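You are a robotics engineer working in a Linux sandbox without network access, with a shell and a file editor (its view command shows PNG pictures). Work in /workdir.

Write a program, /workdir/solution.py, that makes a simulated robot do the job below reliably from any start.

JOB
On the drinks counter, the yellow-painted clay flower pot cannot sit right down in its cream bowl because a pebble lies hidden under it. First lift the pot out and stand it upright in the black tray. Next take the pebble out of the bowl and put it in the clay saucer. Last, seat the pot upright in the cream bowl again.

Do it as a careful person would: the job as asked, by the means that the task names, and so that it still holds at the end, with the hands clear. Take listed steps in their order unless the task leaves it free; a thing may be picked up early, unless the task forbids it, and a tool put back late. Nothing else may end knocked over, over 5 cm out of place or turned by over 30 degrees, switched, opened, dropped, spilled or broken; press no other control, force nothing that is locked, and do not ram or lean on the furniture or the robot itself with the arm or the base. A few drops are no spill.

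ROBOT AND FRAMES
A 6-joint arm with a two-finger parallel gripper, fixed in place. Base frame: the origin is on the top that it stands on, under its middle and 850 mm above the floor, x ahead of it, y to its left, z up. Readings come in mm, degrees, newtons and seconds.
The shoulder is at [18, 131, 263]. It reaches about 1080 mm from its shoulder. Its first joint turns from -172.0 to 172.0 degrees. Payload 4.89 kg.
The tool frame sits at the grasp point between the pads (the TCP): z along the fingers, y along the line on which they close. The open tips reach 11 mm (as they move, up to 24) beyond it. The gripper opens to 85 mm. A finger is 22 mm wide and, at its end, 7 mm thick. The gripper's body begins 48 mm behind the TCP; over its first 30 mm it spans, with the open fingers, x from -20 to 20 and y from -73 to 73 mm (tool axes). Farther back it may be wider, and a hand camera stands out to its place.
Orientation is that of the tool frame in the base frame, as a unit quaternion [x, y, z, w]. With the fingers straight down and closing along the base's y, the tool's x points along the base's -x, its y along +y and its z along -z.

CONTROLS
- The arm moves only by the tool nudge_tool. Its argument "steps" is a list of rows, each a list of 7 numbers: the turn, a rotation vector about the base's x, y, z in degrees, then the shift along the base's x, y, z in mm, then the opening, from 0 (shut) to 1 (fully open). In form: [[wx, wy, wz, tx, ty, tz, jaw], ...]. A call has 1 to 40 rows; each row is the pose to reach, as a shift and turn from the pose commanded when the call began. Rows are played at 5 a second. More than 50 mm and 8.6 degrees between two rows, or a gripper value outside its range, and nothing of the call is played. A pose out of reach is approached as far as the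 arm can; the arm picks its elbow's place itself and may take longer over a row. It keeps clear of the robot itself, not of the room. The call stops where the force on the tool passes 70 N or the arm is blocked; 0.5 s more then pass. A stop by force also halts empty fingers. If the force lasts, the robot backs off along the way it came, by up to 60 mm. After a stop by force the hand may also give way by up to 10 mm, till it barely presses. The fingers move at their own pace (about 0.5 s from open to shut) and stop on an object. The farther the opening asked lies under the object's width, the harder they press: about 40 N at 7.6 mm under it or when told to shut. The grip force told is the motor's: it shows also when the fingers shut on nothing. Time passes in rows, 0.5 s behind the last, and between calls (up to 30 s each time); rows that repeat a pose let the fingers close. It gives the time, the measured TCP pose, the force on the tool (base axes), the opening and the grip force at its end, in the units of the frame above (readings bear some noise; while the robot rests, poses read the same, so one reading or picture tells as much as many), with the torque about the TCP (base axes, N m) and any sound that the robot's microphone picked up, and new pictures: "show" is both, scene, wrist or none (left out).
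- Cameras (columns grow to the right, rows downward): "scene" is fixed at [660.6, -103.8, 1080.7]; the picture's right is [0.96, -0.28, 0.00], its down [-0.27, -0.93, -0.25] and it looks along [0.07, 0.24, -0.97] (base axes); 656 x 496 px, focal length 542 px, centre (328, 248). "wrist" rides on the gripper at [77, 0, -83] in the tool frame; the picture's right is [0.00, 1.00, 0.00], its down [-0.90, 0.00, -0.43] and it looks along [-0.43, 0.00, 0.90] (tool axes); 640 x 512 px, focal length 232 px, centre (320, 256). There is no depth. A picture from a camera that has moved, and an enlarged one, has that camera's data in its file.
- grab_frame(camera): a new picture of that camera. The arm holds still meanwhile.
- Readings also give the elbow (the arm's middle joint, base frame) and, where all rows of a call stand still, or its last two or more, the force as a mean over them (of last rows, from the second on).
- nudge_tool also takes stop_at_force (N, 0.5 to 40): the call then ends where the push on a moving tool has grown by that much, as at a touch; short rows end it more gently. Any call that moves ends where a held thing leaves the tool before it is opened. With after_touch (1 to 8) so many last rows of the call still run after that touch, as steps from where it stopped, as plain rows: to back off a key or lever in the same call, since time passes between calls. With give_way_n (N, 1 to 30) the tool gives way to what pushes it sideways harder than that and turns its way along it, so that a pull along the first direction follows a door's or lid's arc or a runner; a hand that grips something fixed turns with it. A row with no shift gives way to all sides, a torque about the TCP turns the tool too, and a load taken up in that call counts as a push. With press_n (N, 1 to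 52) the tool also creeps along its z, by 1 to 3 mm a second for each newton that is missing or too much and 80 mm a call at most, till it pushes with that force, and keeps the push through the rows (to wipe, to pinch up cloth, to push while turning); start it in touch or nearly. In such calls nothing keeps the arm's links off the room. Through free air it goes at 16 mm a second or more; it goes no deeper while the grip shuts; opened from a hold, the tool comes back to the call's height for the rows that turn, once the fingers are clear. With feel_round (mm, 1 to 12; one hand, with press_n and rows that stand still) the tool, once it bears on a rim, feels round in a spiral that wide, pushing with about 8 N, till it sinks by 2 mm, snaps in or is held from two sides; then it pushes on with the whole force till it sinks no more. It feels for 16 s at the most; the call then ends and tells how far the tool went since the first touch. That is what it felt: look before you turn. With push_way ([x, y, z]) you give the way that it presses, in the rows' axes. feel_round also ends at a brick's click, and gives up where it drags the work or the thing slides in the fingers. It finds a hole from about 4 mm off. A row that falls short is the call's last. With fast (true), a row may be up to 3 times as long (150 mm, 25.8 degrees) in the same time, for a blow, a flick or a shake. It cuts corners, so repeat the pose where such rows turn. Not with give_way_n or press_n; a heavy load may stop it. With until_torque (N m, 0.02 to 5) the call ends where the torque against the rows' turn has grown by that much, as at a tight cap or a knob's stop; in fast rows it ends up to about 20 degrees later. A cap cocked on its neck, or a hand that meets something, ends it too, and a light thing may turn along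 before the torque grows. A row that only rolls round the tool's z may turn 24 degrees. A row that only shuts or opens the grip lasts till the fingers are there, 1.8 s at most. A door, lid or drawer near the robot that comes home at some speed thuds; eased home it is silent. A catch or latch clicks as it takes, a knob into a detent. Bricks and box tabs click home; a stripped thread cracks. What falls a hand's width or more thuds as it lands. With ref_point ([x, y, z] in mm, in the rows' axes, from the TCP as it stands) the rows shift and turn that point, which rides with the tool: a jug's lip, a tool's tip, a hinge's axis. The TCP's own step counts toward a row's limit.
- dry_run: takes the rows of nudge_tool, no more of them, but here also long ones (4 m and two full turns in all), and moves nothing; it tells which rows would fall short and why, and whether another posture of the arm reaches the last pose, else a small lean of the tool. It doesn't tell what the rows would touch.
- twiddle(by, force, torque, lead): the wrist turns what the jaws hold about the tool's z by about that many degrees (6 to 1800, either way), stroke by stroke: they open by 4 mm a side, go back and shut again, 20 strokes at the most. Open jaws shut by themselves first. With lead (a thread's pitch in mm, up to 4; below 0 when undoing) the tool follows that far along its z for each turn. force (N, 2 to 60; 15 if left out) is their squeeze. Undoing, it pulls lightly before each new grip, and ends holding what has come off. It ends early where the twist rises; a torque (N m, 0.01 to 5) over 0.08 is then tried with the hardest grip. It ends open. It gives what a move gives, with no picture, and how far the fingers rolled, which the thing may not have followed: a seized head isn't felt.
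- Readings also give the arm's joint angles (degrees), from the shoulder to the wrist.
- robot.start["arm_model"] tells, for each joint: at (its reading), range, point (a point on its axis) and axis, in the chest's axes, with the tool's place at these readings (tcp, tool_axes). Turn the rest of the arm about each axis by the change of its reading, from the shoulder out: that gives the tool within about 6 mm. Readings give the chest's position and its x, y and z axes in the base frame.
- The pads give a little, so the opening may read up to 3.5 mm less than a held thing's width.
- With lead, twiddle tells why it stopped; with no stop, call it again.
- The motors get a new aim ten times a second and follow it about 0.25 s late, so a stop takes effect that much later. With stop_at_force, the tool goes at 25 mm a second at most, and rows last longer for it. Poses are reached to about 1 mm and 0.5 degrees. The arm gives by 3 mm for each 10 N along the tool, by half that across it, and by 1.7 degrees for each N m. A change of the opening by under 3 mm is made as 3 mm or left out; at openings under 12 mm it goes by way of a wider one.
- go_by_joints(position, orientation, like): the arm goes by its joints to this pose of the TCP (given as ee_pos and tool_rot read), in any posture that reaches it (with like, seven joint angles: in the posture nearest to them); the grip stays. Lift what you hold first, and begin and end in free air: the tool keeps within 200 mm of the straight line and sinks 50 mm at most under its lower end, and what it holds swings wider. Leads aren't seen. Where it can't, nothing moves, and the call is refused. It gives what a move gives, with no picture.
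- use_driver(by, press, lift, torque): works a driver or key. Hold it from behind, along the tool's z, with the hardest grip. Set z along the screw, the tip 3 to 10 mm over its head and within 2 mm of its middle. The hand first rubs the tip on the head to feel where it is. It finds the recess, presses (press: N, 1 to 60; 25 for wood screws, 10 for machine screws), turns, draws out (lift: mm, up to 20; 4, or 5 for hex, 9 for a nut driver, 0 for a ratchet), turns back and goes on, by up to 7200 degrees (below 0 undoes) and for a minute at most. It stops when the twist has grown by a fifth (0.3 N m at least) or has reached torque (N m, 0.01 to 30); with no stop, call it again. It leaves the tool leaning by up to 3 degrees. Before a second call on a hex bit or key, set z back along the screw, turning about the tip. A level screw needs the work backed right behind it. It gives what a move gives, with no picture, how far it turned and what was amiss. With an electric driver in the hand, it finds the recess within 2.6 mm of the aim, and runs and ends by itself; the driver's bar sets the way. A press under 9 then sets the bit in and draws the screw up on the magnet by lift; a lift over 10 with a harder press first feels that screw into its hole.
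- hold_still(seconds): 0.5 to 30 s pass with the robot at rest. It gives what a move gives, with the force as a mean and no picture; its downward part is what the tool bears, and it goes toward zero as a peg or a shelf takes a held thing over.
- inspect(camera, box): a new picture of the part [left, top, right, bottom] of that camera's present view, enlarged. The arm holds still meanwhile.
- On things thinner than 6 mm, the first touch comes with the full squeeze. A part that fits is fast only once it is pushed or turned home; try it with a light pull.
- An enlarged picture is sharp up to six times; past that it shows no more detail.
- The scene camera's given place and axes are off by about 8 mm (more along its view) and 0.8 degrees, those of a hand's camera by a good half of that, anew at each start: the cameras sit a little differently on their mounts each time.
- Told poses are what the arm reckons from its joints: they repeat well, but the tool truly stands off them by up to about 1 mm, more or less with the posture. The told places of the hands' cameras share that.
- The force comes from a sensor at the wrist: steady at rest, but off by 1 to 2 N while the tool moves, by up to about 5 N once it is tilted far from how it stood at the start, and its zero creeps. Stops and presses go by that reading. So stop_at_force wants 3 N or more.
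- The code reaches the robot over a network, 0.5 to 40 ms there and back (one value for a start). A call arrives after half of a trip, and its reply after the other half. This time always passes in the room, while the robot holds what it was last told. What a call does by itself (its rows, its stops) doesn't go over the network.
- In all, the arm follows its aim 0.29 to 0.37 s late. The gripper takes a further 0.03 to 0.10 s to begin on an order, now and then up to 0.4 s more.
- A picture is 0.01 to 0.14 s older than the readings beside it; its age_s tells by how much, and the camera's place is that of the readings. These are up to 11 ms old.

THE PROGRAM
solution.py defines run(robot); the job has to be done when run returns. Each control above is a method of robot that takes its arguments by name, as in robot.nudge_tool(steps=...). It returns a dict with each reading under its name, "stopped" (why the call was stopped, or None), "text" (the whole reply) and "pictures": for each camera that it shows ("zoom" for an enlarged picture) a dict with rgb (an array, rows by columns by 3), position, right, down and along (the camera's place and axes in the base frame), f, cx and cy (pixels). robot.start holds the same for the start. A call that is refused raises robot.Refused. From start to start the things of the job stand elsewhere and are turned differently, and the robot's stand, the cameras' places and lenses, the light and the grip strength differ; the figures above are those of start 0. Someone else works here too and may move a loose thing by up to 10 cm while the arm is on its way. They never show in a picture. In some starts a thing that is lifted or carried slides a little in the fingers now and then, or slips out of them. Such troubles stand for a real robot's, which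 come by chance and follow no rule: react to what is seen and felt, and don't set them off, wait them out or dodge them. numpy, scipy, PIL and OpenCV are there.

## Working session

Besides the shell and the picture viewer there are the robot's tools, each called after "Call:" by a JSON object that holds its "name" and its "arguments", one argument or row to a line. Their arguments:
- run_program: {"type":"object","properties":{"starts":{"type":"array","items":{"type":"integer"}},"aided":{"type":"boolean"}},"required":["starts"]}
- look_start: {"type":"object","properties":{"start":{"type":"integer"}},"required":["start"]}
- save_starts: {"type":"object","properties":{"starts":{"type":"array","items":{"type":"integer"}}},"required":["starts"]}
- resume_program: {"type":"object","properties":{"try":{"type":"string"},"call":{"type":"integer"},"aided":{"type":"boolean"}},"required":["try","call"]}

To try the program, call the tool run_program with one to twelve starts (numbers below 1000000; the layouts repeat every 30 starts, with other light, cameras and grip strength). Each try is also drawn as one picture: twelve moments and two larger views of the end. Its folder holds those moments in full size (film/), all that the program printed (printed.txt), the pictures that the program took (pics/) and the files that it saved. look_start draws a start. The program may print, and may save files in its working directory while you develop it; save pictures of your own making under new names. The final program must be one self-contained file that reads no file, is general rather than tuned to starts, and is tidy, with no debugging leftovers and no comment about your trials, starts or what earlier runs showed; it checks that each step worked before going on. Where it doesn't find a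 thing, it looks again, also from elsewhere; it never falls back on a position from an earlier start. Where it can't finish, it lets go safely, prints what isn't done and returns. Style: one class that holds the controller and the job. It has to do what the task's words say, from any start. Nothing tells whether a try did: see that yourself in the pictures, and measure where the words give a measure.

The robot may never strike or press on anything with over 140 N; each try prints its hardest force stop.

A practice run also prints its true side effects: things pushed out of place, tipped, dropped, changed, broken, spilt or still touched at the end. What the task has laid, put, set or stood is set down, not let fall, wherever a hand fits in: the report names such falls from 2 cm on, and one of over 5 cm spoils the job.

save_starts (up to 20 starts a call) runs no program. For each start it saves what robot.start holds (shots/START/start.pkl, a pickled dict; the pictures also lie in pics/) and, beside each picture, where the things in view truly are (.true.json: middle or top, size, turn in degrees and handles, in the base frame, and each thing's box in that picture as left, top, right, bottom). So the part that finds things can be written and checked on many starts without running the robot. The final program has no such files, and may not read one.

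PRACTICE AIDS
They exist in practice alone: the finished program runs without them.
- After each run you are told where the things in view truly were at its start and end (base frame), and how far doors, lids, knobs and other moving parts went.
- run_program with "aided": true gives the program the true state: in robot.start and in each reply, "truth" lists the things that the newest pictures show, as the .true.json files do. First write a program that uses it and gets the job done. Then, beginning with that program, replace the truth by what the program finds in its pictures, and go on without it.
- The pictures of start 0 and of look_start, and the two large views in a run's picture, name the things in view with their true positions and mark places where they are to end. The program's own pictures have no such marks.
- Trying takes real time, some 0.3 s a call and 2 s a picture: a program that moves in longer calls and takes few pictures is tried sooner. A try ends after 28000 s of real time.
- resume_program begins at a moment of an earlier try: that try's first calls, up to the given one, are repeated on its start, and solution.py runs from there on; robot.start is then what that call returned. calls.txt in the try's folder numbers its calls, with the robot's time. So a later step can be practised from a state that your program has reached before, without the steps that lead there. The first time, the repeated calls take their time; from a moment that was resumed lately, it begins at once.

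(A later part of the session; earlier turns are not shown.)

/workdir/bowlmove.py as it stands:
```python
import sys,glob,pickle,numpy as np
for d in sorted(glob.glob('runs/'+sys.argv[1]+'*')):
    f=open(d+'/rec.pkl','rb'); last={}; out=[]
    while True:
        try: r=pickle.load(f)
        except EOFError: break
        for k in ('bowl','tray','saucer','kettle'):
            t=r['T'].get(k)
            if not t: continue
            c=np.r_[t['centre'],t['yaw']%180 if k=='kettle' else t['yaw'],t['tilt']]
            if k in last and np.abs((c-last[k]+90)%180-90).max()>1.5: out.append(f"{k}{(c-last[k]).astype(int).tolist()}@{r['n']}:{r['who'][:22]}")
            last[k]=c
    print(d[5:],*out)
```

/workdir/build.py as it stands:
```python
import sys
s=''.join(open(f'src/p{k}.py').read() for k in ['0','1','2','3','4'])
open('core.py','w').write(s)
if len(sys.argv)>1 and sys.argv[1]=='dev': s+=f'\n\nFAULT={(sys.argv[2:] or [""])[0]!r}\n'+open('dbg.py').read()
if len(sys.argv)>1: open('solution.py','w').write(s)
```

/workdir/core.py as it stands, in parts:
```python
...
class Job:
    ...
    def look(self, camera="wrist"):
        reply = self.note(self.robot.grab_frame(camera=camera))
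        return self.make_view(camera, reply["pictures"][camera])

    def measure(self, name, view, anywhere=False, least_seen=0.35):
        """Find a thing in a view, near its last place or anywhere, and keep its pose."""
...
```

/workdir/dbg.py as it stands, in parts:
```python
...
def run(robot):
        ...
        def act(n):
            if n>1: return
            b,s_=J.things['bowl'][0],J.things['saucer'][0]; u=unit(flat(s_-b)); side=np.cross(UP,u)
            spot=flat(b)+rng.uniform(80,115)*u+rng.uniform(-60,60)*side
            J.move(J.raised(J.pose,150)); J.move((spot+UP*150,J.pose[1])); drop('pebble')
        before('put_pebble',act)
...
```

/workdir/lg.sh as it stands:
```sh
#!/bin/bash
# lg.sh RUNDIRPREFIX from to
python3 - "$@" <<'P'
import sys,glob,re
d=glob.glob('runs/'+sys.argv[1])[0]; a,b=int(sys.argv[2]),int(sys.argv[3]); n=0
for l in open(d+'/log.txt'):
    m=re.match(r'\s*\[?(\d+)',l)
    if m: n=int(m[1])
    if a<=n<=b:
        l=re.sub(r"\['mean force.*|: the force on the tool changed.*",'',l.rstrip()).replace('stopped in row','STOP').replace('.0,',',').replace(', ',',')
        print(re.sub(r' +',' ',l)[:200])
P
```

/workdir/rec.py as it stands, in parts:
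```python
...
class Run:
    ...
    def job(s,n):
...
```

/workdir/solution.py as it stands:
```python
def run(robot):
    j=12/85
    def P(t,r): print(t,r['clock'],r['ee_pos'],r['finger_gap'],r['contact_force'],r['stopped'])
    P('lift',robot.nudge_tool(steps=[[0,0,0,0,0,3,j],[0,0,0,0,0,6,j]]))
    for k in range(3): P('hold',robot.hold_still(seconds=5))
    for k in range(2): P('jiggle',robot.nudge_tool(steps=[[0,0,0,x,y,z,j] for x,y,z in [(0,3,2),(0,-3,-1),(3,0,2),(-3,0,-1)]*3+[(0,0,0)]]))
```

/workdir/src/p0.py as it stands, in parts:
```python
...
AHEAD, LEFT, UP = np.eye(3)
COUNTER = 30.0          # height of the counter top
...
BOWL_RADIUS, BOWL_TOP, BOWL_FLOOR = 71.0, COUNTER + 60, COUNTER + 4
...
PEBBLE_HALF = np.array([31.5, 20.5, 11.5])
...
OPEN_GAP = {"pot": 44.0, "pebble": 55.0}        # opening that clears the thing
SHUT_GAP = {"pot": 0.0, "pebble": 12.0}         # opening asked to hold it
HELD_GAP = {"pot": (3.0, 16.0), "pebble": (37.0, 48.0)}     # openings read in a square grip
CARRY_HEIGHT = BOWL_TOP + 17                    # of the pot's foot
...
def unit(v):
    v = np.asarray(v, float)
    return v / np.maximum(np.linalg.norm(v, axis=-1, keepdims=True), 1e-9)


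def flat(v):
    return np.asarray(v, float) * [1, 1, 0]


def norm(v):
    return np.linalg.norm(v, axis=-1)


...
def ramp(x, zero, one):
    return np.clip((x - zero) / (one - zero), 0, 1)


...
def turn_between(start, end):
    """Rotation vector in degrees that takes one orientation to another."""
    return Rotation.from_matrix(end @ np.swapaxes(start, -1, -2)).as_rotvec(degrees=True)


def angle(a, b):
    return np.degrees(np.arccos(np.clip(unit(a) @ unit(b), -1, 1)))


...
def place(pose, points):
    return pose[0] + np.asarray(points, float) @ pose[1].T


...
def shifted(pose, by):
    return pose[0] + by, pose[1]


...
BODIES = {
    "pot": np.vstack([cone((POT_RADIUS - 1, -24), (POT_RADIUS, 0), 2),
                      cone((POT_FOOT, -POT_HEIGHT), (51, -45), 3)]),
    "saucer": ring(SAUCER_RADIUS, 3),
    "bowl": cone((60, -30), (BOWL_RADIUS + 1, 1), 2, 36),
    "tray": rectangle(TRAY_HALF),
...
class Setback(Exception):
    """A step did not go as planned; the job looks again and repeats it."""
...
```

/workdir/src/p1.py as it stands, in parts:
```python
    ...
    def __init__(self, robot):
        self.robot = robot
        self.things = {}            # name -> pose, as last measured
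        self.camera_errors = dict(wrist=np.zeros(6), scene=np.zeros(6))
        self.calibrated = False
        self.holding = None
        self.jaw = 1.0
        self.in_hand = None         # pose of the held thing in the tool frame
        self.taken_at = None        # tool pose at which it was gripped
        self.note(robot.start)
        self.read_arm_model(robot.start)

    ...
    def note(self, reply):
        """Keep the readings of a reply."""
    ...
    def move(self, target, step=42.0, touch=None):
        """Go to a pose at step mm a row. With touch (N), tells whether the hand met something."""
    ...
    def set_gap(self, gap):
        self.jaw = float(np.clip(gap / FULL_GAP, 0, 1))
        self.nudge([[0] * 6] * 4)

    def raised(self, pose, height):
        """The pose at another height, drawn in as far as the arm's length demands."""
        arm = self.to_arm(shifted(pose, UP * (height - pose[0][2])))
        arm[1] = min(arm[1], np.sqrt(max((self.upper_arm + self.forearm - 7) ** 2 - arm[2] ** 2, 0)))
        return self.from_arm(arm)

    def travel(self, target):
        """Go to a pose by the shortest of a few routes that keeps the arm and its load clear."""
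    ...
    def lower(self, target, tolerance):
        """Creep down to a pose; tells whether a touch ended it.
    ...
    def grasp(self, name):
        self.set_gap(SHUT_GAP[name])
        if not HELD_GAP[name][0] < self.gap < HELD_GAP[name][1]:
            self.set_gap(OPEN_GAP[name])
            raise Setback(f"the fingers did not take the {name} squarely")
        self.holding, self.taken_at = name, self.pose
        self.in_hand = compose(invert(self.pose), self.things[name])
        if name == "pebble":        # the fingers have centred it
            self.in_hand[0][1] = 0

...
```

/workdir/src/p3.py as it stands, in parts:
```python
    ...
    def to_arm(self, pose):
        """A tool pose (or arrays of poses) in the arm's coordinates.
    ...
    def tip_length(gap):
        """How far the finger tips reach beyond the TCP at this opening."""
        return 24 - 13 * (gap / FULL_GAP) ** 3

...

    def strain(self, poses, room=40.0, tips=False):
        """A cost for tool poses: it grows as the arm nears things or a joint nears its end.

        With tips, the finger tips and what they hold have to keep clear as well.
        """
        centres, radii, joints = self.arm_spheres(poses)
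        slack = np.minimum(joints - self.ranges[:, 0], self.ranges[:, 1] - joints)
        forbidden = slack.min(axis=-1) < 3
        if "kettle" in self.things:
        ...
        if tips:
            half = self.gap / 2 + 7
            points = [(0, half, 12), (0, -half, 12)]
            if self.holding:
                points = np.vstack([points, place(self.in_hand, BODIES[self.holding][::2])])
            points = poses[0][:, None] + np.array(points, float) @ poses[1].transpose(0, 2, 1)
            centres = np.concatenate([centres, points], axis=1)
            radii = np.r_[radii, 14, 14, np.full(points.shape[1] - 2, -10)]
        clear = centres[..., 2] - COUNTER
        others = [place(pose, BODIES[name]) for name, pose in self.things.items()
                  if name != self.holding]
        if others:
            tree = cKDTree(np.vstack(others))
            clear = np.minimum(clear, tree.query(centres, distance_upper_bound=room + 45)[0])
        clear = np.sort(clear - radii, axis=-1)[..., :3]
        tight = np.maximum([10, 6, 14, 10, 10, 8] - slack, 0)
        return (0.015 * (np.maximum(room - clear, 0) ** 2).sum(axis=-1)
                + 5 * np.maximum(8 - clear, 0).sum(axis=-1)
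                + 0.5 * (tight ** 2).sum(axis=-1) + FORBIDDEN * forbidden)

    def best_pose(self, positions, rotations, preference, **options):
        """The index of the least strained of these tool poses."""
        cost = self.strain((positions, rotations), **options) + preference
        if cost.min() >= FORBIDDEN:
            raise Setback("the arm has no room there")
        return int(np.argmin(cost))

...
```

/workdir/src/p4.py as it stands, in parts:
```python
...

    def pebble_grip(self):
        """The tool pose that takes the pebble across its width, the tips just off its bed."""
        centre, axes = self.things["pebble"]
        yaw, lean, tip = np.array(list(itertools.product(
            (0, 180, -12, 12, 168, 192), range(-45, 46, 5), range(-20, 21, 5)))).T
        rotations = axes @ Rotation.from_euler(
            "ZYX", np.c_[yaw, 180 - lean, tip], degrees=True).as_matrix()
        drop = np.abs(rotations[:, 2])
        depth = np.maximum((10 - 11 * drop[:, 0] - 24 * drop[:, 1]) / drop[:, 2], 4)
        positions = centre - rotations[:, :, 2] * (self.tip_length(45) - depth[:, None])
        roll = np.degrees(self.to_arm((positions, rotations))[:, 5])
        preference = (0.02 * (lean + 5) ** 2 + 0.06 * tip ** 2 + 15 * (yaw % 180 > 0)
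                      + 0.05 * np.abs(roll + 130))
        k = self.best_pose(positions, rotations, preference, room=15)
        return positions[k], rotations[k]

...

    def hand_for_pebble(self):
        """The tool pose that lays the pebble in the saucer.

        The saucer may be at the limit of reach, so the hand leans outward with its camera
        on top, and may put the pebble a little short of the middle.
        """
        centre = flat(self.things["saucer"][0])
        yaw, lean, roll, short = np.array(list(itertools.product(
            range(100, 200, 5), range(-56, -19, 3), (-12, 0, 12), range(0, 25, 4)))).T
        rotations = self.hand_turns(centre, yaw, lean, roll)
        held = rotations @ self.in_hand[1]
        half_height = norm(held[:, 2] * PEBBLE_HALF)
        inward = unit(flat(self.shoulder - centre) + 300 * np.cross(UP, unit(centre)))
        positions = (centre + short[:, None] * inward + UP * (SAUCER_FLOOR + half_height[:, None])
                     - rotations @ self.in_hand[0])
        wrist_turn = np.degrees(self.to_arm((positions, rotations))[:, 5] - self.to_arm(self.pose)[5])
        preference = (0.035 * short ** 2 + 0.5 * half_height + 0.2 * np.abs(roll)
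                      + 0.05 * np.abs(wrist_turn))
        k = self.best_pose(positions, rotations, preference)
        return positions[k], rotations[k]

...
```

Call:
{"name": "resume_program", "arguments": {
  "try": "010_start11",
  "call": 50
}}

```text
start 11: the program ran to its end; ended at 112 s after 6 calls; force stops 0; side effects: bench pebble is still touched; picture: runs/014_start11/film.png
truly, at the start (base frame, mm): painted flower pot middle [870.0, 79.0, 107.0], turned -89.0 degrees; soil block tray middle [559.0, 89.0, 43.0], turned -43.0 degrees; large clay saucer middle [1112.0, 80.0, 41.0], turned -27.0 degrees; snack bowl middle [889.0, 80.0, 61.0], turned -90.0 degrees
truly, at the end (base frame, mm): painted flower pot middle [557.0, 95.0, 87.0], turned -95.0 degrees; soil block tray middle [559.0, 89.0, 43.0], turned -43.0 degrees; painted pebble middle [888.0, 80.0, 51.0], turned -91.0 degrees; large clay saucer middle [1112.0, 80.0, 41.0], turned -27.0 degrees; snack bowl middle [887.0, 79.0, 61.0], turned -92.0 degrees; kettle switch middle [653.0, -113.0, 68.0], turned to 0.0 degrees (shut 0.0, open 14.0); popcorn maker switch middle [1014.0, -204.0, 163.0], turned to -0.0 degrees (shut 0.0, open 44.0); kettle base middle [708.0, -210.0, 42.0], turned 180.0 degrees; kettle middle [677.0, -210.0, 144.0], turned -180.0 degrees; kettle lid middle [705.0, -211.0, 245.0], turned to -0.0 degrees (shut 0.0, open 82.0)
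truly, parts that move: kettle switch turns from 0 (shut) to 14 (open) degrees: 0 at the start, 0 to 0 on the way, 0 at the end; popcorn maker switch turns from 0 (shut) to 44 (open) degrees: -0 at the start, -0 to -0 on the way, -0 at the end; kettle lid turns from 0 (shut) to 82 (open) degrees: -0 at the start, -0 to -0 on the way, -0 at the end
lift 89.0 [888.1, 77.4, 64.6] 40.3 [0.2, -0.2, -0.3] None
hold 94.5 [888.1, 77.3, 64.6] 40.3 [0.0, 0.0, -0.5] None
hold 100.0 [888.1, 77.4, 64.6] 40.3 [-0.2, -0.2, -0.5] None
hold 105.5 [888.1, 77.3, 64.6] 40.3 [0.1, -0.2, -0.3] None
jiggle 108.8 [888.0, 77.5, 64.6] 40.3 [0.2, 0.0, -0.8] None
jiggle 112.1 [888.0, 77.3, 64.4] 40.3 [0.1, 0.2, -0.5] None
```

```bash
cd /workdir && python3 - <<'E'
def sub(f,a,b):
    s=open(f).read(); assert s.count(a)==1,(f,a,s.count(a)); open(f,'w').write(s.replace(a,b))
s=open('src/p4.py').read()
a=s.index('    def pebble_grip(self):'); b=s.index('    def hand_for_pebble(self):')
s=s[:a]+'''    def crowding(self, positions, rotations, openings):
        """A cost for pebble grips: how far other things reach into or between the fingers."""
        across, x, back = np.array(list(itertools.product(
            (-1, -0.5, 0, 0.5, 1), (-6, 6), range(5, 66, 12)))).T
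        half, tip = openings[:, None] / 2, self.tip_length(openings)[:, None]
        points = np.stack(np.broadcast_arrays(x, across * (half + 4 + 0.2 * back), tip - back), axis=-1)
        points = positions[:, None] + points @ rotations.transpose(0, 2, 1)
        clear = self.bodies("pebble").query(points, distance_upper_bound=30)[0] - 0.12 * back
        return 3 * np.maximum(13 - clear.min(axis=1), 0) ** 2

    def pebble_grip(self, in_bowl):
        """The tool pose and opening that take the pebble, the tips just off its bed.

        The fingers close across its width where there is room for that. Grips like those
        that have just failed are avoided.
        """
        centre, axes = self.things["pebble"]
        yaw, lean, tip = np.array(list(itertools.product(
            range(0, 360, 12), range(-45, 46, 5), range(-20, 21, 5)))).T
        rotations = axes @ Rotation.from_euler(
            "ZYX", np.c_[yaw, 180 - lean, tip], degrees=True).as_matrix()
        width = 2 * norm(rotations[:, :, 1] @ axes * PEBBLE_HALF)
        drop = np.abs(rotations[:, 2])
        depth = np.maximum((10 - 11 * drop[:, 0] - 24 * drop[:, 1]) / drop[:, 2], 4)
        positions = centre - rotations[:, :, 2] * (self.tip_length(width + 4) - depth)[:, None]
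        roll = np.degrees(self.to_arm((positions, rotations))[:, 5])
        askew = np.abs((yaw + 90) % 180 - 90)
        preference = (0.02 * (lean + 5) ** 2 + 0.06 * tip ** 2 + 0.05 * np.abs(roll + 130)
                      + sum(30 * ramp(norm(turn_between(failed, rotations)), 20, 0)
                            for failed in self.failed_grips))
        if in_bowl:
            preference += 15 * (askew / 12) ** 3
        else:
            positions[:, 2] -= BOWL_FLOOR - COUNTER
            preference += np.minimum(askew, 40) + self.crowding(positions, rotations, width + 14)
        k = self.best_pose(positions, rotations, preference, room=15 if in_bowl else 30)
        return (positions[k], rotations[k]), width[k] + 14

    def pick_pebble(self):
        """Take the pebble from the bowl, or from wherever it has fallen."""
        before = self.things["pebble"][0]
        in_bowl = norm(flat(self.things["bowl"][0] - before)) < 45
        grip, opening = self.pebble_grip(in_bowl)
        self.set_gap(opening)
        self.travel(shifted(grip, 65 * (UP if in_bowl else -grip[1][:, 2])))
        if not self.measure("pebble", self.look()) or norm(self.things["pebble"][0] - before) > 10:
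            raise Setback("the pebble is not where it was")
        grip, opening = self.pebble_grip(in_bowl)
        self.failed_grips.append(grip[1])
        way = UP if in_bowl else -grip[1][:, 2]
        if abs(opening - self.gap) > 3:
            self.set_gap(opening)
        self.travel(shifted(grip, 62 * way))
        if self.move(shifted(grip, 14 * way), 5, touch=6):
            raise Setback("the fingers met something on the way to the pebble")
        if in_bowl:     # the last of the way follows the bowl's sloping wall
            closing = unit(flat(grip[1][:, 1]))
            across = (self.things["bowl"][0] - self.things["pebble"][0]) @ closing
            grip = shifted(grip, closing * (across - np.clip(across, -3, 3)))
        self.lower(grip, 3)
        if self.pose[0][2] > grip[0][2] + 7:
            raise Setback("the fingers did not get down beside the pebble")
        self.grasp("pebble")
        self.failed_grips.clear()
        lifted = shifted(self.pose, 70 * way)
        self.move(self.raised(lifted, lifted[0][2]), 12)

'''+s[b:]
open('src/p4.py','w').write(s)
sub('src/p1.py','''        self.set_gap(SHUT_GAP[name])
        if not HELD_GAP[name][0] < self.gap < HELD_GAP[name][1]:
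            self.set_gap(OPEN_GAP[name])
''','''        opening = self.gap
        self.set_gap(SHUT_GAP[name])
        if not HELD_GAP[name][0] < self.gap < HELD_GAP[name][1]:
            self.set_gap(opening)
''')
sub('src/p1.py','''        self.note(robot.start)
''','''        self.failed_grips = []      # orientations tried on the pebble since it was last held
        self.note(robot.start)
''')
sub('src/p0.py','(37.0, 48.0)','(37.0, 68.0)')
sub('src/p3.py','''        clear = centres[..., 2] - COUNTER
        others = [place(pose, BODIES[name]) for name, pose in self.things.items()
                  if name != self.holding]
        if others:
            tree = cKDTree(np.vstack(others))
            clear = np.minimum(clear, tree.query(centres, distance_upper_bound=room + 45)[0])
''','''        clear = np.minimum(centres[..., 2] - COUNTER,
                           self.bodies(self.holding).query(centres, distance_upper_bound=room + 45)[0])
''')
sub('src/p3.py','''    def strain(self''','''    def bodies(self, but):
        """A search tree of the surface points of all known things but one."""
        points = [place(pose, BODIES[name]) for name, pose in self.things.items() if name != but]
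        return cKDTree(np.vstack(points + [np.empty((0, 3))]))

    def strain(self''')
E
python3 build.py && cat > t16.py <<'E'
from rec import *
import time
from scipy.spatial import cKDTree
print(cKDTree(np.empty((0,3))).query(np.zeros((2,2,3)),distance_upper_bound=3)[0])
for run,n in (('013_start69',115),('013_start59',106),('010_start0',46),('010_start11',46),('010_start12',46),('013_start56',56)):
    R=Run(run); J=R.job(n+1); t=time.time()
    inb=norm(flat(J.things['bowl'][0]-J.things['pebble'][0]))<45
    for k in range(3):
        g,o=J.pebble_grip(inb); J.failed_grips.append(g[1])
        yaw=angle(flat(g[1][:,1]),J.things['pebble'][1][:,1])
        print(run,inb,g[0],'z',g[1][:,2].round(2).tolist(),'askew %.0f open %.0f'%(min(yaw,180-yaw),o),'crowd',J.crowding(g[0][None],g[1][None],np.array([o])),'strain',J.strain((g[0][None],g[1][None]),room=15),round(time.time()-t,2))
E
python3 t16.py
```

```text
[[inf inf]
 [inf inf]]
013_start69 False [957.7  14.6  50.4] z [-0.09, 0.0, -1.0] askew 84 open 77 crowd [0.] strain [4.4] 0.2
013_start69 False [957.9  15.5  52.4] z [-0.09, -0.09, -0.99] askew 84 open 77 crowd [0.5] strain [9.5] 0.39
013_start69 False [957.4  16.6  53.6] z [-0.04, -0.17, -0.98] askew 84 open 76 crowd [34.2] strain [10.1] 0.6
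013_start59 False [856.8  31.   56.9] z [0.2, 0.47, -0.86] askew 15 open 57 crowd [0.] strain [0.] 0.2
013_start59 False [856.8  31.   56.9] z [0.2, 0.47, -0.86] askew 15 open 57 crowd [0.] strain [0.] 0.42
013_start59 False [855.3  34.8  57.9] z [0.28, 0.25, -0.93] askew 21 open 58 crowd [0.1] strain [0.3] 0.67
010_start0 True [901.5  79.3  58.6] z [-0.0, -0.09, -1.0] askew 0 open 55 crowd [0.] strain [0.2] 0.1
010_start0 True [901.5  74.3  59.8] z [0.0, 0.26, -0.97] askew 0 open 55 crowd [0.] strain [1.] 0.21
010_start0 True [901.5  77.   58.6] z [0.0, 0.09, -1.0] askew 0 open 55 crowd [0.] strain [0.3] 0.31
010_start11 True [887.8  77.6  58.6] z [-0.0, -0.09, -1.0] askew 0 open 55 crowd [0.] strain [0.2] 0.09
010_start11 True [887.7  72.6  59.8] z [0.01, 0.26, -0.97] askew 0 open 55 crowd [0.] strain [1.1] 0.21
010_start11 True [887.8  75.3  58.6] z [0.0, 0.09, -1.0] askew 0 open 55 crowd [0.] strain [0.3] 0.31
010_start12 True [ 672.9 -559.7   58.5] z [-0.06, -0.06, -1.0] askew 0 open 55 crowd [0.] strain [0.3] 0.09
010_start12 True [ 669.4 -563.2   59.7] z [0.18, 0.18, -0.97] askew 0 open 55 crowd [0.] strain [1.1] 0.18
010_start12 True [ 671.3 -561.3   58.5] z [0.06, 0.06, -1.0] askew 0 open 55 crowd [0.] strain [0.3] 0.28
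013_start56 True [952.1  78.5  58.8] z [-0.09, 0.0, -1.0] askew 0 open 55 crowd [0.] strain [0.2] 0.09
013_start56 True [947.2  78.5  60. ] z [0.26, 0.0, -0.97] askew 0 open 55 crowd [0.] strain [0.8] 0.18
013_start56 True [949.9  78.8  58.6] z [0.09, -0.02, -1.0] askew 12 open 56 crowd [0.] strain [9.9] 0.28
```

```bash
cd /workdir && python3 - <<'E'
def sub(f,a,b):
    s=open(f).read(); assert s.count(a)==1,(f,a,s.count(a)); open(f,'w').write(s.replace(a,b))
sub('src/p4.py','''        if self.move(shifted(grip, 14 * way), 5, touch=6):
            raise Setback("the fingers met something on the way to the pebble")
''','''        self.move(shifted(grip, 14 * way), 5, touch=6)
''')
sub('dbg.py',"J.move(J.raised(J.pose,150)); J.move((spot+UP*150,J.pose[1])); drop('pebble')","J.move(J.raised(J.pose,135)); J.move(J.raised((spot,J.pose[1]),135)); drop('pebble')")
E
python3 build.py dev B
```

```text
(no output)
```

Call:
{"name": "run_program", "arguments": {
  "starts": [69,59,60,62,67,74],
  "aided": true
}}

```text
start 69: the program ran to its end; ended at 185 s after 108 calls; force stops 0; side effects: bench pebble tipped; picture: runs/015_start69/film.png
truly, at the start (base frame, mm): painted flower pot middle [851.0, 95.0, 107.0], turned -89.0 degrees; soil block tray middle [507.0, 156.0, 43.0], turned -166.0 degrees; large clay saucer middle [1051.0, 48.0, 41.0], turned -99.0 degrees; snack bowl middle [870.0, 96.0, 61.0], turned -90.0 degrees; kettle lid middle [805.0, -161.0, 245.0], turned to -0.0 degrees (shut 0.0, open 82.0); patio heater dial middle [695.0, -395.0, 425.0], turned to -0.0 degrees (shut 0.0, open 140.0); kettle middle [777.0, -160.0, 144.0], turned -180.0 degrees; kettle switch middle [753.0, -63.0, 68.0], turned to 0.0 degrees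 (shut 0.0, open 14.0); festoon dimmer dial middle [805.0, -395.0, 425.0], turned to -0.0 degrees (shut 0.0, open 140.0); kettle base middle [808.0, -160.0, 42.0], turned 180.0 degrees
truly, at the end (base frame, mm): painted flower pot middle [867.0, 96.0, 88.0], turned -96.0 degrees; soil block tray middle [507.0, 156.0, 43.0], turned -166.0 degrees; painted pebble middle [1047.0, 45.0, 47.0], turned -33.0 degrees; large clay saucer middle [1053.0, 49.0, 41.0], turned -99.0 degrees; snack bowl middle [868.0, 96.0, 61.0], turned -91.0 degrees; kettle lid middle [803.0, -163.0, 245.0], turned to -0.0 degrees (shut 0.0, open 82.0); kettle switch middle [750.0, -66.0, 68.0], turned to 0.0 degrees (shut 0.0, open 14.0); kettle middle [775.0, -163.0, 144.0], turned -180.0 degrees; kettle base middle [808.0, -160.0, 42.0], turned -180.0 degrees; popcorn maker switch middle [1114.0, -154.0, 163.0], turned to -0.0 degrees (shut 0.0, open 44.0)
truly, parts that move: kettle lid turns from 0 (shut) to 82 (open) degrees: -0 at the start, -0 to -0 on the way, -0 at the end; patio heater dial turns from 0 (shut) to 140 (open) degrees: -0 at the start, -0 to -0 on the way, -0 at the end; kettle switch turns from 0 (shut) to 14 (open) degrees: 0 at the start, 0 to 0 on the way, 0 at the end; festoon dimmer dial turns from 0 (shut) to 140 (open) degrees: -0 at the start, -0 to -0 on the way, -0 at the end; popcorn maker switch turns from 0 (shut) to 44 (open) degrees: -0 at the start, -0 to -0 on the way, -0 at the end; spoons drawer slides from 0 (shut) to 330 (open) mm: 0 at the start, 0 to 0 on the way, 0 at the end; drink mats drawer slides from 0 (shut) to 330 (open) mm: 0 at the start, 0 to 0 on the way, 0 at the end
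Setback: fake slip
Done: the pebble lies in the saucer and the pot sits upright in the bowl.

start 59: the program ran to its end; ended at 552 s after 242 calls; force stops 0; side effects: bench pebble tipped; bench pebble was dropped, not set down; painted pebble was let fall 7 cm into its place; picture: runs/015_start59/film.png
truly, at the start (base frame, mm): painted flower pot middle [851.0, 125.0, 107.0], turned -89.0 degrees; soil block tray middle [499.0, 18.0, 43.0], turned -67.0 degrees; painted pebble middle [871.0, 127.0, 46.0], turned -89.0 degrees; large clay saucer middle [1098.0, -79.0, 43.0], turned -168.0 degrees; snack bowl middle [870.0, 126.0, 61.0], turned -90.0 degrees; kettle lid middle [804.0, -211.0, 245.0], turned to -0.0 degrees (shut 0.0, open 82.0); kettle middle [776.0, -210.0, 144.0], turned 180.0 degrees; patio heater dial middle [695.0, -445.0, 425.0], turned to -0.0 degrees (shut 0.0, open 140.0); kettle switch middle [752.0, -114.0, 68.0], turned to 0.0 degrees (shut 0.0, open 14.0); kettle base middle [808.0, -210.0, 42.0], turned 180.0 degrees; festoon dimmer dial middle [805.0, -445.0, 425.0], turned to -0.0 degrees (shut 0.0, open 140.0)
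truly, at the end (base frame, mm): painted flower pot middle [498.0, 15.0, 87.0], turned -95.0 degrees; soil block tray middle [499.0, 18.0, 43.0], turned -67.0 degrees; painted pebble middle [1054.0, -9.0, 43.0], turned -142.0 degrees; large clay saucer middle [1098.0, -80.0, 43.0], turned -167.0 degrees; snack bowl middle [869.0, 126.0, 61.0], turned -90.0 degrees; kettle lid middle [804.0, -211.0, 245.0], turned to -0.0 degrees (shut 0.0, open 82.0); popcorn maker switch middle [1114.0, -204.0, 163.0], turned to -0.0 degrees (shut 0.0, open 44.0); kettle middle [776.0, -210.0, 144.0], turned 180.0 degrees; kettle base middle [808.0, -210.0, 42.0], turned 180.0 degrees
truly, parts that move: kettle lid turns from 0 (shut) to 82 (open) degrees: -0 at the start, -0 to -0 on the way, -0 at the end; patio heater dial turns from 0 (shut) to 140 (open) degrees: -0 at the start, -0 to -0 on the way, -0 at the end; kettle switch turns from 0 (shut) to 14 (open) degrees: 0 at the start, 0 to 0 on the way, 0 at the end; festoon dimmer dial turns from 0 (shut) to 140 (open) degrees: -0 at the start, -0 to -0 on the way, -0 at the end; popcorn maker switch turns from 0 (shut) to 44 (open) degrees: -0 at the start, -0 to -0 on the way, -0 at the end; drink mats drawer slides from 0 (shut) to 330 (open) mm: 0 at the start, 0 to 0 on the way, 0 at the end; spoons drawer slides from 0 (shut) to 330 (open) mm: 0 at the start, 0 to 0 on the way, 0 at the end
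Setback: fake slip
Setback: the pebble cannot be measured
Setback: the pebble cannot be measured
Setback: the pebble cannot be measured
Setback: the pebble cannot be measured
Setback: the pebble cannot be measured
Setback: the pebble cannot be measured
Setback: the pebble cannot be measured
Setback: the pebble cannot be measured
Setback: the pebble cannot be measured
Not done: put the pebble in the saucer; seat the pot in the bowl

start 60: the program ran to its end; ended at 183 s after 105 calls; force stops 0; side effects: bench pebble tipped; picture: runs/015_start60/film.png
truly, at the start (base frame, mm): painted flower pot middle [887.0, 79.0, 107.0], turned -89.0 degrees; soil block tray middle [693.0, 39.0, 43.0], turned 55.0 degrees; large clay saucer middle [1114.0, 81.0, 41.0], turned 10.0 degrees; snack bowl middle [906.0, 80.0, 61.0], turned -90.0 degrees
truly, at the end (base frame, mm): painted flower pot middle [902.0, 79.0, 88.0], turned -96.0 degrees; soil block tray middle [693.0, 39.0, 43.0], turned 55.0 degrees; painted pebble middle [1117.0, 73.0, 47.0], turned 172.0 degrees; large clay saucer middle [1115.0, 80.0, 41.0], turned 11.0 degrees; snack bowl middle [903.0, 79.0, 61.0], turned -92.0 degrees; popcorn maker switch middle [1014.0, -204.0, 163.0], turned to -0.0 degrees (shut 0.0, open 44.0); kettle lid middle [704.0, -211.0, 245.0], turned to -0.0 degrees (shut 0.0, open 82.0); kettle middle [676.0, -210.0, 144.0], turned 180.0 degrees; kettle base middle [708.0, -210.0, 42.0], turned 180.0 degrees
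truly, parts that move: kettle lid turns from 0 (shut) to 82 (open) degrees: -0 at the start, -0 to -0 on the way, -0 at the end; popcorn maker switch turns from 0 (shut) to 44 (open) degrees: -0 at the start, -0 to -0 on the way, -0 at the end; kettle switch turns from 0 (shut) to 14 (open) degrees: 0 at the start, 0 to 0 on the way, 0 at the end; spoons drawer slides from 0 (shut) to 330 (open) mm: 0 at the start, 0 to 0 on the way, 0 at the end
Setback: fake slip
Done: the pebble lies in the saucer and the pot sits upright in the bowl.

start 62: the program ran to its end; ended at 198 s after 116 calls; force stops 0; side effects: bench pebble tipped; picture: runs/015_start62/film.png
truly, at the start (base frame, mm): painted flower pot middle [759.0, -373.0, 107.0], turned -134.0 degrees; soil block tray middle [419.0, -209.0, 43.0], turned 159.0 degrees; large clay saucer middle [917.0, -587.0, 41.0], turned -18.0 degrees; snack bowl middle [774.0, -386.0, 61.0], turned -135.0 degrees; kettle lid middle [491.0, -576.0, 245.0], turned to -0.0 degrees (shut 0.0, open 82.0); kettle switch middle [523.0, -471.0, 68.0], turned to 0.0 degrees (shut 0.0, open 14.0); kettle middle [471.0, -556.0, 144.0], turned 135.0 degrees; drink mats drawer middle [518.0, -255.0, -93.0], slid to 0.0 (shut 0.0, open 330.0); kettle base middle [494.0, -578.0, 42.0], turned 135.0 degrees
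truly, at the end (base frame, mm): painted flower pot middle [771.0, -386.0, 88.0], turned -138.0 degrees; soil block tray middle [419.0, -209.0, 43.0], turned 159.0 degrees; painted pebble middle [919.0, -604.0, 47.0], turned 147.0 degrees; large clay saucer middle [917.0, -605.0, 41.0], turned -20.0 degrees; snack bowl middle [772.0, -385.0, 61.0], turned -136.0 degrees; kettle lid middle [491.0, -576.0, 245.0], turned to -0.0 degrees (shut 0.0, open 82.0); kettle switch middle [523.0, -471.0, 68.0], turned to 0.0 degrees (shut 0.0, open 14.0); kettle middle [471.0, -556.0, 144.0], turned 135.0 degrees; kettle base middle [494.0, -578.0, 42.0], turned 135.0 degrees; popcorn maker switch middle [715.0, -790.0, 163.0], turned to -0.0 degrees (shut 0.0, open 44.0)
truly, parts that move: kettle lid turns from 0 (shut) to 82 (open) degrees: -0 at the start, -0 to -0 on the way, -0 at the end; kettle switch turns from 0 (shut) to 14 (open) degrees: 0 at the start, 0 to 0 on the way, 0 at the end; drink mats drawer slides from 0 (shut) to 330 (open) mm: 0 at the start, 0 to 0 on the way, 0 at the end; popcorn maker switch turns from 0 (shut) to 44 (open) degrees: -0 at the start, -0 to -0 on the way, -0 at the end; spoons drawer slides from 0 (shut) to 330 (open) mm: 0 at the start, 0 to 0 on the way, 0 at the end
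Setback: fake slip
Setback: the fingers did not take the pebble squarely
Done: the pebble lies in the saucer and the pot sits upright in the bowl.

start 67: the program ran to its end; ended at 192 s after 110 calls; force stops 0; side effects: none; picture: runs/015_start67/film.png
truly, at the start (base frame, mm): painted flower pot middle [700.0, 79.0, 107.0], turned -89.0 degrees; soil block tray middle [441.0, -13.0, 43.0], turned -117.0 degrees; large clay saucer middle [1073.0, -28.0, 41.0], turned -76.0 degrees; snack bowl middle [719.0, 80.0, 61.0], turned -90.0 degrees
truly, at the end (base frame, mm): painted flower pot middle [717.0, 79.0, 88.0], turned -97.0 degrees; soil block tray middle [441.0, -13.0, 43.0], turned -117.0 degrees; painted pebble middle [1078.0, -34.0, 48.0], turned -40.0 degrees; large clay saucer middle [1073.0, -28.0, 41.0], turned -76.0 degrees; snack bowl middle [717.0, 79.0, 61.0], turned -92.0 degrees; kettle lid middle [805.0, -211.0, 245.0], turned to -0.0 degrees (shut 0.0, open 82.0); kettle switch middle [753.0, -113.0, 68.0], turned to 0.0 degrees (shut 0.0, open 14.0); kettle middle [777.0, -210.0, 144.0], turned -180.0 degrees; kettle base middle [808.0, -210.0, 42.0], turned 180.0 degrees; drink mats drawer middle [597.0, 36.0, -93.0], slid to 0.0 (shut 0.0, open 330.0)
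truly, parts that move: kettle lid turns from 0 (shut) to 82 (open) degrees: -0 at the start, -0 to -0 on the way, -0 at the end; kettle switch turns from 0 (shut) to 14 (open) degrees: 0 at the start, 0 to 0 on the way, 0 at the end; drink mats drawer slides from 0 (shut) to 330 (open) mm: 0 at the start, 0 to 0 on the way, 0 at the end; popcorn maker switch turns from 0 (shut) to 44 (open) degrees: -0 at the start, -0 to -0 on the way, -0 at the end; spoons drawer slides from 0 (shut) to 330 (open) mm: 0 at the start, 0 to 0 on the way, 0 at the end
Setback: fake slip
Setback: the pebble is not where it was
Done: the pebble lies in the saucer and the pot sits upright in the bowl.

start 74: the program ran to its end; ended at 278 s after 155 calls; force stops 0; side effects: none; picture: runs/015_start74/film.png
truly, at the start (base frame, mm): painted flower pot middle [621.0, -512.0, 107.0], turned -134.0 degrees; soil block tray middle [272.0, -348.0, 43.0], turned 175.0 degrees; large clay saucer middle [859.0, -677.0, 41.0], turned -110.0 degrees; snack bowl middle [635.0, -525.0, 61.0], turned -135.0 degrees; festoon dimmer dial middle [255.0, -813.0, 425.0], turned to -0.0 degrees (shut 0.0, open 140.0); kettle lid middle [420.0, -647.0, 245.0], turned to -0.0 degrees (shut 0.0, open 82.0); kettle middle [401.0, -627.0, 144.0], turned 135.0 degrees
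truly, at the end (base frame, mm): painted flower pot middle [632.0, -525.0, 88.0], turned -135.0 degrees; soil block tray middle [272.0, -348.0, 43.0], turned 175.0 degrees; painted pebble middle [863.0, -680.0, 48.0], turned 128.0 degrees; large clay saucer middle [859.0, -677.0, 41.0], turned -110.0 degrees; snack bowl middle [633.0, -524.0, 61.0], turned -136.0 degrees; kettle lid middle [417.0, -645.0, 245.0], turned to -0.0 degrees (shut 0.0, open 82.0); kettle switch middle [445.0, -539.0, 68.0], turned to 0.0 degrees (shut 0.0, open 14.0); kettle middle [397.0, -626.0, 144.0], turned 137.0 degrees; kettle base middle [423.0, -649.0, 42.0], turned 135.0 degrees; popcorn maker switch middle [644.0, -861.0, 163.0], turned to -0.0 degrees (shut 0.0, open 44.0)
truly, parts that move: festoon dimmer dial turns from 0 (shut) to 140 (open) degrees: -0 at the start, -0 to -0 on the way, -0 at the end; kettle lid turns from 0 (shut) to 82 (open) degrees: -0 at the start, -0 to -0 on the way, -0 at the end; kettle switch turns from 0 (shut) to 14 (open) degrees: 0 at the start, 0 to 0 on the way, 0 at the end; popcorn maker switch turns from 0 (shut) to 44 (open) degrees: -0 at the start, -0 to -0 on the way, -0 at the end; spoons drawer slides from 0 (shut) to 330 (open) mm: 0 at the start, 0 to 0 on the way, 0 at the end
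Setback: fake slip
Setback: the fingers did not take the pebble squarely
Setback: the fingers did not take the pebble squarely
Setback: the fingers did not take the pebble squarely
Setback: the fingers did not take the pebble squarely
Done: the pebble lies in the saucer and the pot sits upright in the bowl.
```

```bash
cd /workdir && grep leant runs/015*/log.txt | sed 's/runs.//; s/.log.txt//' | cut -c1-200; python3 bowlmove.py 015; ./lg.sh 015_start59 52 72 | cut -c1-170; ./lg.sh 015_start74 52 122 | grep "lower\|grasp\|!!\|FAKE\|measure pebble" | cut -c1-150
```

```text
015_start69:70 pick_pebble>lower 119.0 [978.1, -2.6, 59.8] F [0.0, -0.7, -0.2] gap 56.0 0.0 q [13, -49] ['the forearm leant on something, up to 13 N']
015_start69:71 pick_pebble>grasp>set_gap 120.6 [976.9, -2.5, 59.5] F [0.5, 0.0, 0.9] gap 40.8 36.4 q [15, -49] ['mean force: [0.65, -0.09, 0.8]', 'the forearm leant on something, up to 14 N']
015_start69:72 pick_pebble 123.1 [970.6, 6.0, 126.1] F [-0.2, -0.7, -0.8] gap 40.8 36.8 q [14, -48] ['the forearm leant on something, up to 10 N']
015_start74:77 pick_pebble>lower 138.4 [678.5, -696.2, 62.6] F [-0.3, 0.5, 1.1] gap 53.6 0.0 q [18, 8] ['the forearm leant on something, up to 22 N']
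015_start74:78 pick_pebble>grasp>set_gap 140.0 [678.2, -696.1, 65.9] F [-1.2, 3.0, 14.6] gap 33.2 24.1 q [18, 8] ['mean force: [-0.99, 1.91, 12.03]', 'the forearm leant on something, up to 23 N']
015_start74:79 pick_pebble>grasp>set_gap 142.2 [678.6, -696.2, 65.5] F [0.2, 0.3, 0.5] gap 53.6 0.1 q [18, 8] ['mean force: [0.05, 0.6, 2.53]', 'the forearm leant on something, up to 4 N']
015_start74:81 back_off 145.8 [677.9, -691.5, 126.2] F [0.6, 0.4, -0.7] gap 53.6 0.1 q [17, 8] ['the forearm leant on something, up to 8 N']
015_start74:102 pick_pebble>lower 186.6 [688.7, -697.4, 61.3] F [0.6, 0.9, -0.1] gap 54.8 0.2 q [17, 31] ['the forearm leant on something, up to 11 N']
015_start74:103 pick_pebble>grasp>set_gap 188.4 [689.1, -697.3, 61.7] F [0.4, -0.1, 3.6] gap 36.8 24.0 q [15, 31] ['mean force: [0.43, 0.06, 3.08]', 'the forearm leant on something, up to 11 N']
015_start74:104 pick_pebble>grasp>set_gap 190.0 [688.7, -697.1, 60.9] F [0.2, 1.0, 0.6] gap 54.8 0.0 q [17, 31] ['mean force: [0.32, 0.68, 1.2]', 'the forearm leant on something, up to 13 N']
015_start74:105 back_off>set_gap 191.4 [688.6, -697.3, 61.1] F [0.2, 0.9, 0.8] gap 54.8 0.1 q [17, 31] ['mean force: [0.25, 0.93, 0.79]', 'the forearm leant on something, up to 13 N']
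015_start74:106 back_off 193.6 [690.4, -691.2, 127.8] F [0.0, 0.6, -0.1] gap 54.8 0.1 q [14, 31] ['the forearm leant on something, up to 9 N']
015_start59
015_start60
015_start62 saucer[0, -18, 0, -2, 0]@67:pick_pebble>grasp>set_
015_start67
015_start69 kettle[-2, -3, 0, 0, 0]@71:pick_pebble>grasp>set_
015_start74 kettle[-1, 1, 0, 2, 0]@102:pick_pebble>lower kettle[-2, 0, 0, 1, 0]@104:pick_pebble>grasp>set_
52 act 95.8 [943.1,81.4,134.7] F [-0.4,0.8,-0.7] gap 40.7 20.9 q [31,-93]
53 act>drop>set_gap 97.5 [943.1,81.4,135.1] F [-0.3,0.4,0.0] gap 60.3 0.1 q [31,-93] 
 FAKE DROP pebble
!! Setback: fake slip
54 back_off>set_gap 99.0 [943.1,81.4,135.1] F [-0.5,0.5,0.1] gap 60.3 0.0 q [31,-93] 
55 back_off 101.3 [943.2,84.4,205.4] F [-0.3,0.4,0.5] gap 60.3 0.1 q [23,-92]
56 pebble_in_saucer>examine 102.4 [939.9,117.1,213.2] F [0.1,0.3,0.4] gap 60.3 0.1 q [22,-94]
 [57] measure pebble w True [1053. -9.6 45.6] yaw 41 ERR [-1. -0.6 2.6] tilt 148 yaw -142.0 s1.00a0.42 s1.00a0.31 s1.00a0.31 s1.00a0.67
58 pebble_in_saucer>examine 105.3 [1016.3,27.4,132.0] F [0.2,0.4,0.6] gap 60.3 0.0 q [24,-139]
 [59] measure pebble w False [1053. -9.6 45.6] yaw 41 ERR [-1. -0.6 2.6] tilt 148 yaw -142.0 s1.00a0.27 s1.00a0.25 s1.00a0.35 s1.00a0.71
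 [60] measure pebble s False [1053. -9.6 45.6] yaw 41 ERR [-1. -0.6 2.6] tilt 148 yaw -142.0 s1.00a0.29 s1.00a0.29 s1.00a0.08 s0.12a0.67
61 pebble_in_saucer>examine>find 112.3 [958.5,-8.4,315.8] F [0,-0.3,-0.1] gap 60.3 0.1 q [26,-9]
 [62] measure pebble w True [1053. -10.5 45.6] yaw 33 ERR [-1. -1.5 2.6] tilt 148 yaw -142.0 ev0.79,0.35,0.34 s1.00a1.00
63 pebble_in_saucer>examine 118.3 [1016.7,26.9,131.2] F [0.3,0.5,0.7] gap 60.3 0.2 q [24,-139]
 [64] measure pebble w False [1053. -10.5 45.6] yaw 33 ERR [-1. -1.5 2.6] tilt 148 yaw -142.0 s1.00a0.25 s1.00a0.35 s1.00a0.44 s1.00a0.69
 [65] measure pebble s False [1053. -10.5 45.6] yaw 33 ERR [-1. -1.5 2.6] tilt 148 yaw -142.0 s1.00a0.15 s1.00a0.25 s1.00a0.21 s0.12a0.67
66 pebble_in_saucer>examine>find 125.2 [958.5,-9.8,316.7] F [-0.8,0.2,-0.3] gap 60.3 0.0 q [26,-9]
 [67] measure pebble w True [1052.9 -10.4 45.6] yaw 32 ERR [-1.1 -1.4 2.6] tilt 148 yaw -142.0 ev0.80,0.38,0.32 s1.00a0.98
68 pebble_in_saucer>examine 131.2 [1016.5,27.1,130.6] F [-0.1,0.6,1.2] gap 60.3 0.0 q [24,-139]
 [69] measure pebble w False [1052.9 -10.4 45.6] yaw 32 ERR [-1.1 -1.4 2.6] tilt 148 yaw -142.0 s1.00a0.23 s1.00a0.35 s1.00a0.44 s1.00a0.73
 [70] measure pebble s False [1052.9 -10.4 45.6] yaw 32 ERR [-1.1 -1.4 2.6] tilt 148 yaw -142.0 s1.00a0.19 s1.00a0.23 s1.00a0.23 s0.12a0.83
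71 pebble_in_saucer>examine>find 138.2 [958.6,-9.8,316.8] F [0.1,0.6,0.1] gap 60.3 0.1 q [26,-9]
 [72] measure pebble w True [1053. -10.9 45.5] yaw 31 ERR [-1. -1.9 2.5] tilt 148 yaw -142.0 ev0.80,0.38,0.33 s1.00a0.98
!! Setback: the pebble cannot be measured
 FAKE DROP pebble
!! Setback: fake slip
 [57] measure pebble w True [ 675.1 -695.6 45.7] yaw 115 ERR [2.1 5.4 3.7] tilt 0 yaw 119.0 s1.00a0.46 s1.00a0.33 s1.00a0.42 s1.00a0.60
 [59] measure pebble w True [ 673.9 -698.7 45.7] yaw 115 ERR [0.9 2.3 3.7] tilt 0 yaw 119.0 ev1.56,0.40,0.37 s1.00a0.92 s1.00a0.96
 [62] measure pebble w True [ 675.3 -699.8 45.7] yaw 114 ERR [2.3 1.2 3.7] tilt 0 yaw 119.0 s1.00a0.58 s1.00a0.56 s1.00a0.58 s1.00a0.71
65 pick_pebble>lower 115.2 [678.3,-694.8,58.9] F [1,0.8,1.6] gap 54.0 0.1 q [21,-166]
66 pick_pebble>grasp>set_gap 116.8 [678.6,-694.9,59.9] F [1.3,-0.1,2.8] gap 35.6 23.7 q [21,-166] 
67 pick_pebble>grasp>set_gap 118.4 [678.5,-694.8,59.2] F [0.4,1,1.4] gap 53.6 0.1 q [22,-166] 
!! Setback: the fingers did not take the pebble squarely
 [71] measure pebble w True [ 674.9 -698.3 45.7] yaw 116 ERR [-0.1 2.7 3.7] tilt 0 yaw 119.0 s1.00a0.69 s1.00a0.81 s1.00a0.85 s1.00a0.92
 [74] measure pebble w True [ 677.4 -696.7 45.8] yaw 117 ERR [2.4 4.3 3.8] tilt 0 yaw 119.0 s1.00a0.58 s0.98a0.45 s1.00a0.71 s1.00a0.75
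77 pick_pebble>lower 138.4 [678.5,-696.2,62.6] F [-0.3,0.5,1.1] gap 53.6 0.0 q [18,8] ['the forearm leant on something,up to 22 N']
78 pick_pebble>grasp>set_gap 140.0 [678.2,-696.1,65.9] F [-1.2,3,14.6] gap 33.2 24.1 q [18,8] 
79 pick_pebble>grasp>set_gap 142.2 [678.6,-696.2,65.5] F [0.2,0.3,0.5] gap 53.6 0.1 q [18,8] 
!! Setback: the fingers did not take the pebble squarely
 [83] measure pebble w True [ 681.7 -698. 45.7] yaw 120 ERR [-0.3 3. 3.7] tilt 0 yaw 120.0 s1.00a0.54 s1.00a0.54 s1.00a0.60 s1.00a0.77
 [86] measure pebble w True [ 682.9 -699.1 45.8] yaw 118 ERR [0.9 1.9 3.8] tilt 0 yaw 120.0 s1.00a0.52 s1.00a0.60 s1.00a0.65 s1.00a0.77
89 pick_pebble>lower 161.8 [685.3,-694.3,58.8] F [0.1,0.8,0.8] gap 60.4 0.0 q [20,-146]
90 pick_pebble>grasp>set_gap 163.6 [685.2,-694.5,62.1] F [1.4,-0.1,5.0] gap 34.4 22.9 q [20,-145] 
91 pick_pebble>grasp>set_gap 165.6 [685.2,-694.4,62.1] F [0.5,1,0.5] gap 60.8 0.1 q [20,-145] 
!! Setback: the fingers did not take the pebble squarely
 [95] measure pebble w True [ 683.5 -702.4 45.8] yaw 98 ERR [0.5 2.6 3.8] tilt 0 yaw 99.0 s1.00a0.50 s1.00a0.48 s1.00a0.62 s1.00a0.92
 [99] measure pebble w True [ 687.1 -699.5 45.9] yaw 95 ERR [4.1 5.5 3.9] tilt 0 yaw 99.0 s1.00a0.56 s1.00a0.58 s1.00a0.44 s1.00a0.67
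102 pick_pebble>lower 186.6 [688.7,-697.4,61.3] F [0.6,0.9,-0.1] gap 54.8 0.2 q [17,31] ['the forearm leant on something,up to 11 N']
103 pick_pebble>grasp>set_gap 188.4 [689.1,-697.3,61.7] F [0.4,-0.1,3.6] gap 36.8 24.0 q [15,31] 
104 pick_pebble>grasp>set_gap 190.0 [688.7,-697.1,60.9] F [0.2,1,0.6] gap 54.8 0.0 q [17,31] 
!! Setback: the fingers did not take the pebble squarely
 [110] measure pebble w True [ 686.6 -702.8 45.8] yaw 99 ERR [-1.4 2.2 3.8] tilt 0 yaw 100.0 s1.00a0.56 s1.00a0.50 s1.00a0.58 s1.00a0.92
 [113] measure pebble w True [ 688.6 -701.7 45.7] yaw 98 ERR [0.6 3.3 3.7] tilt 0 yaw 100.0 s1.00a0.50 s1.00a0.50 s1.00a0.69 s1.00a0.90
116 pick_pebble>lower 211.8 [690.9,-692.2,57.2] F [0.1,0.7,0.4] gap 54.8 0.0 q [42,-150]
117 pick_pebble>grasp>set_gap 213.4 [690.5,-692.3,58.6] F [1.3,1.4,2.7] gap 37.6 23.2 q [42,-150] 
```

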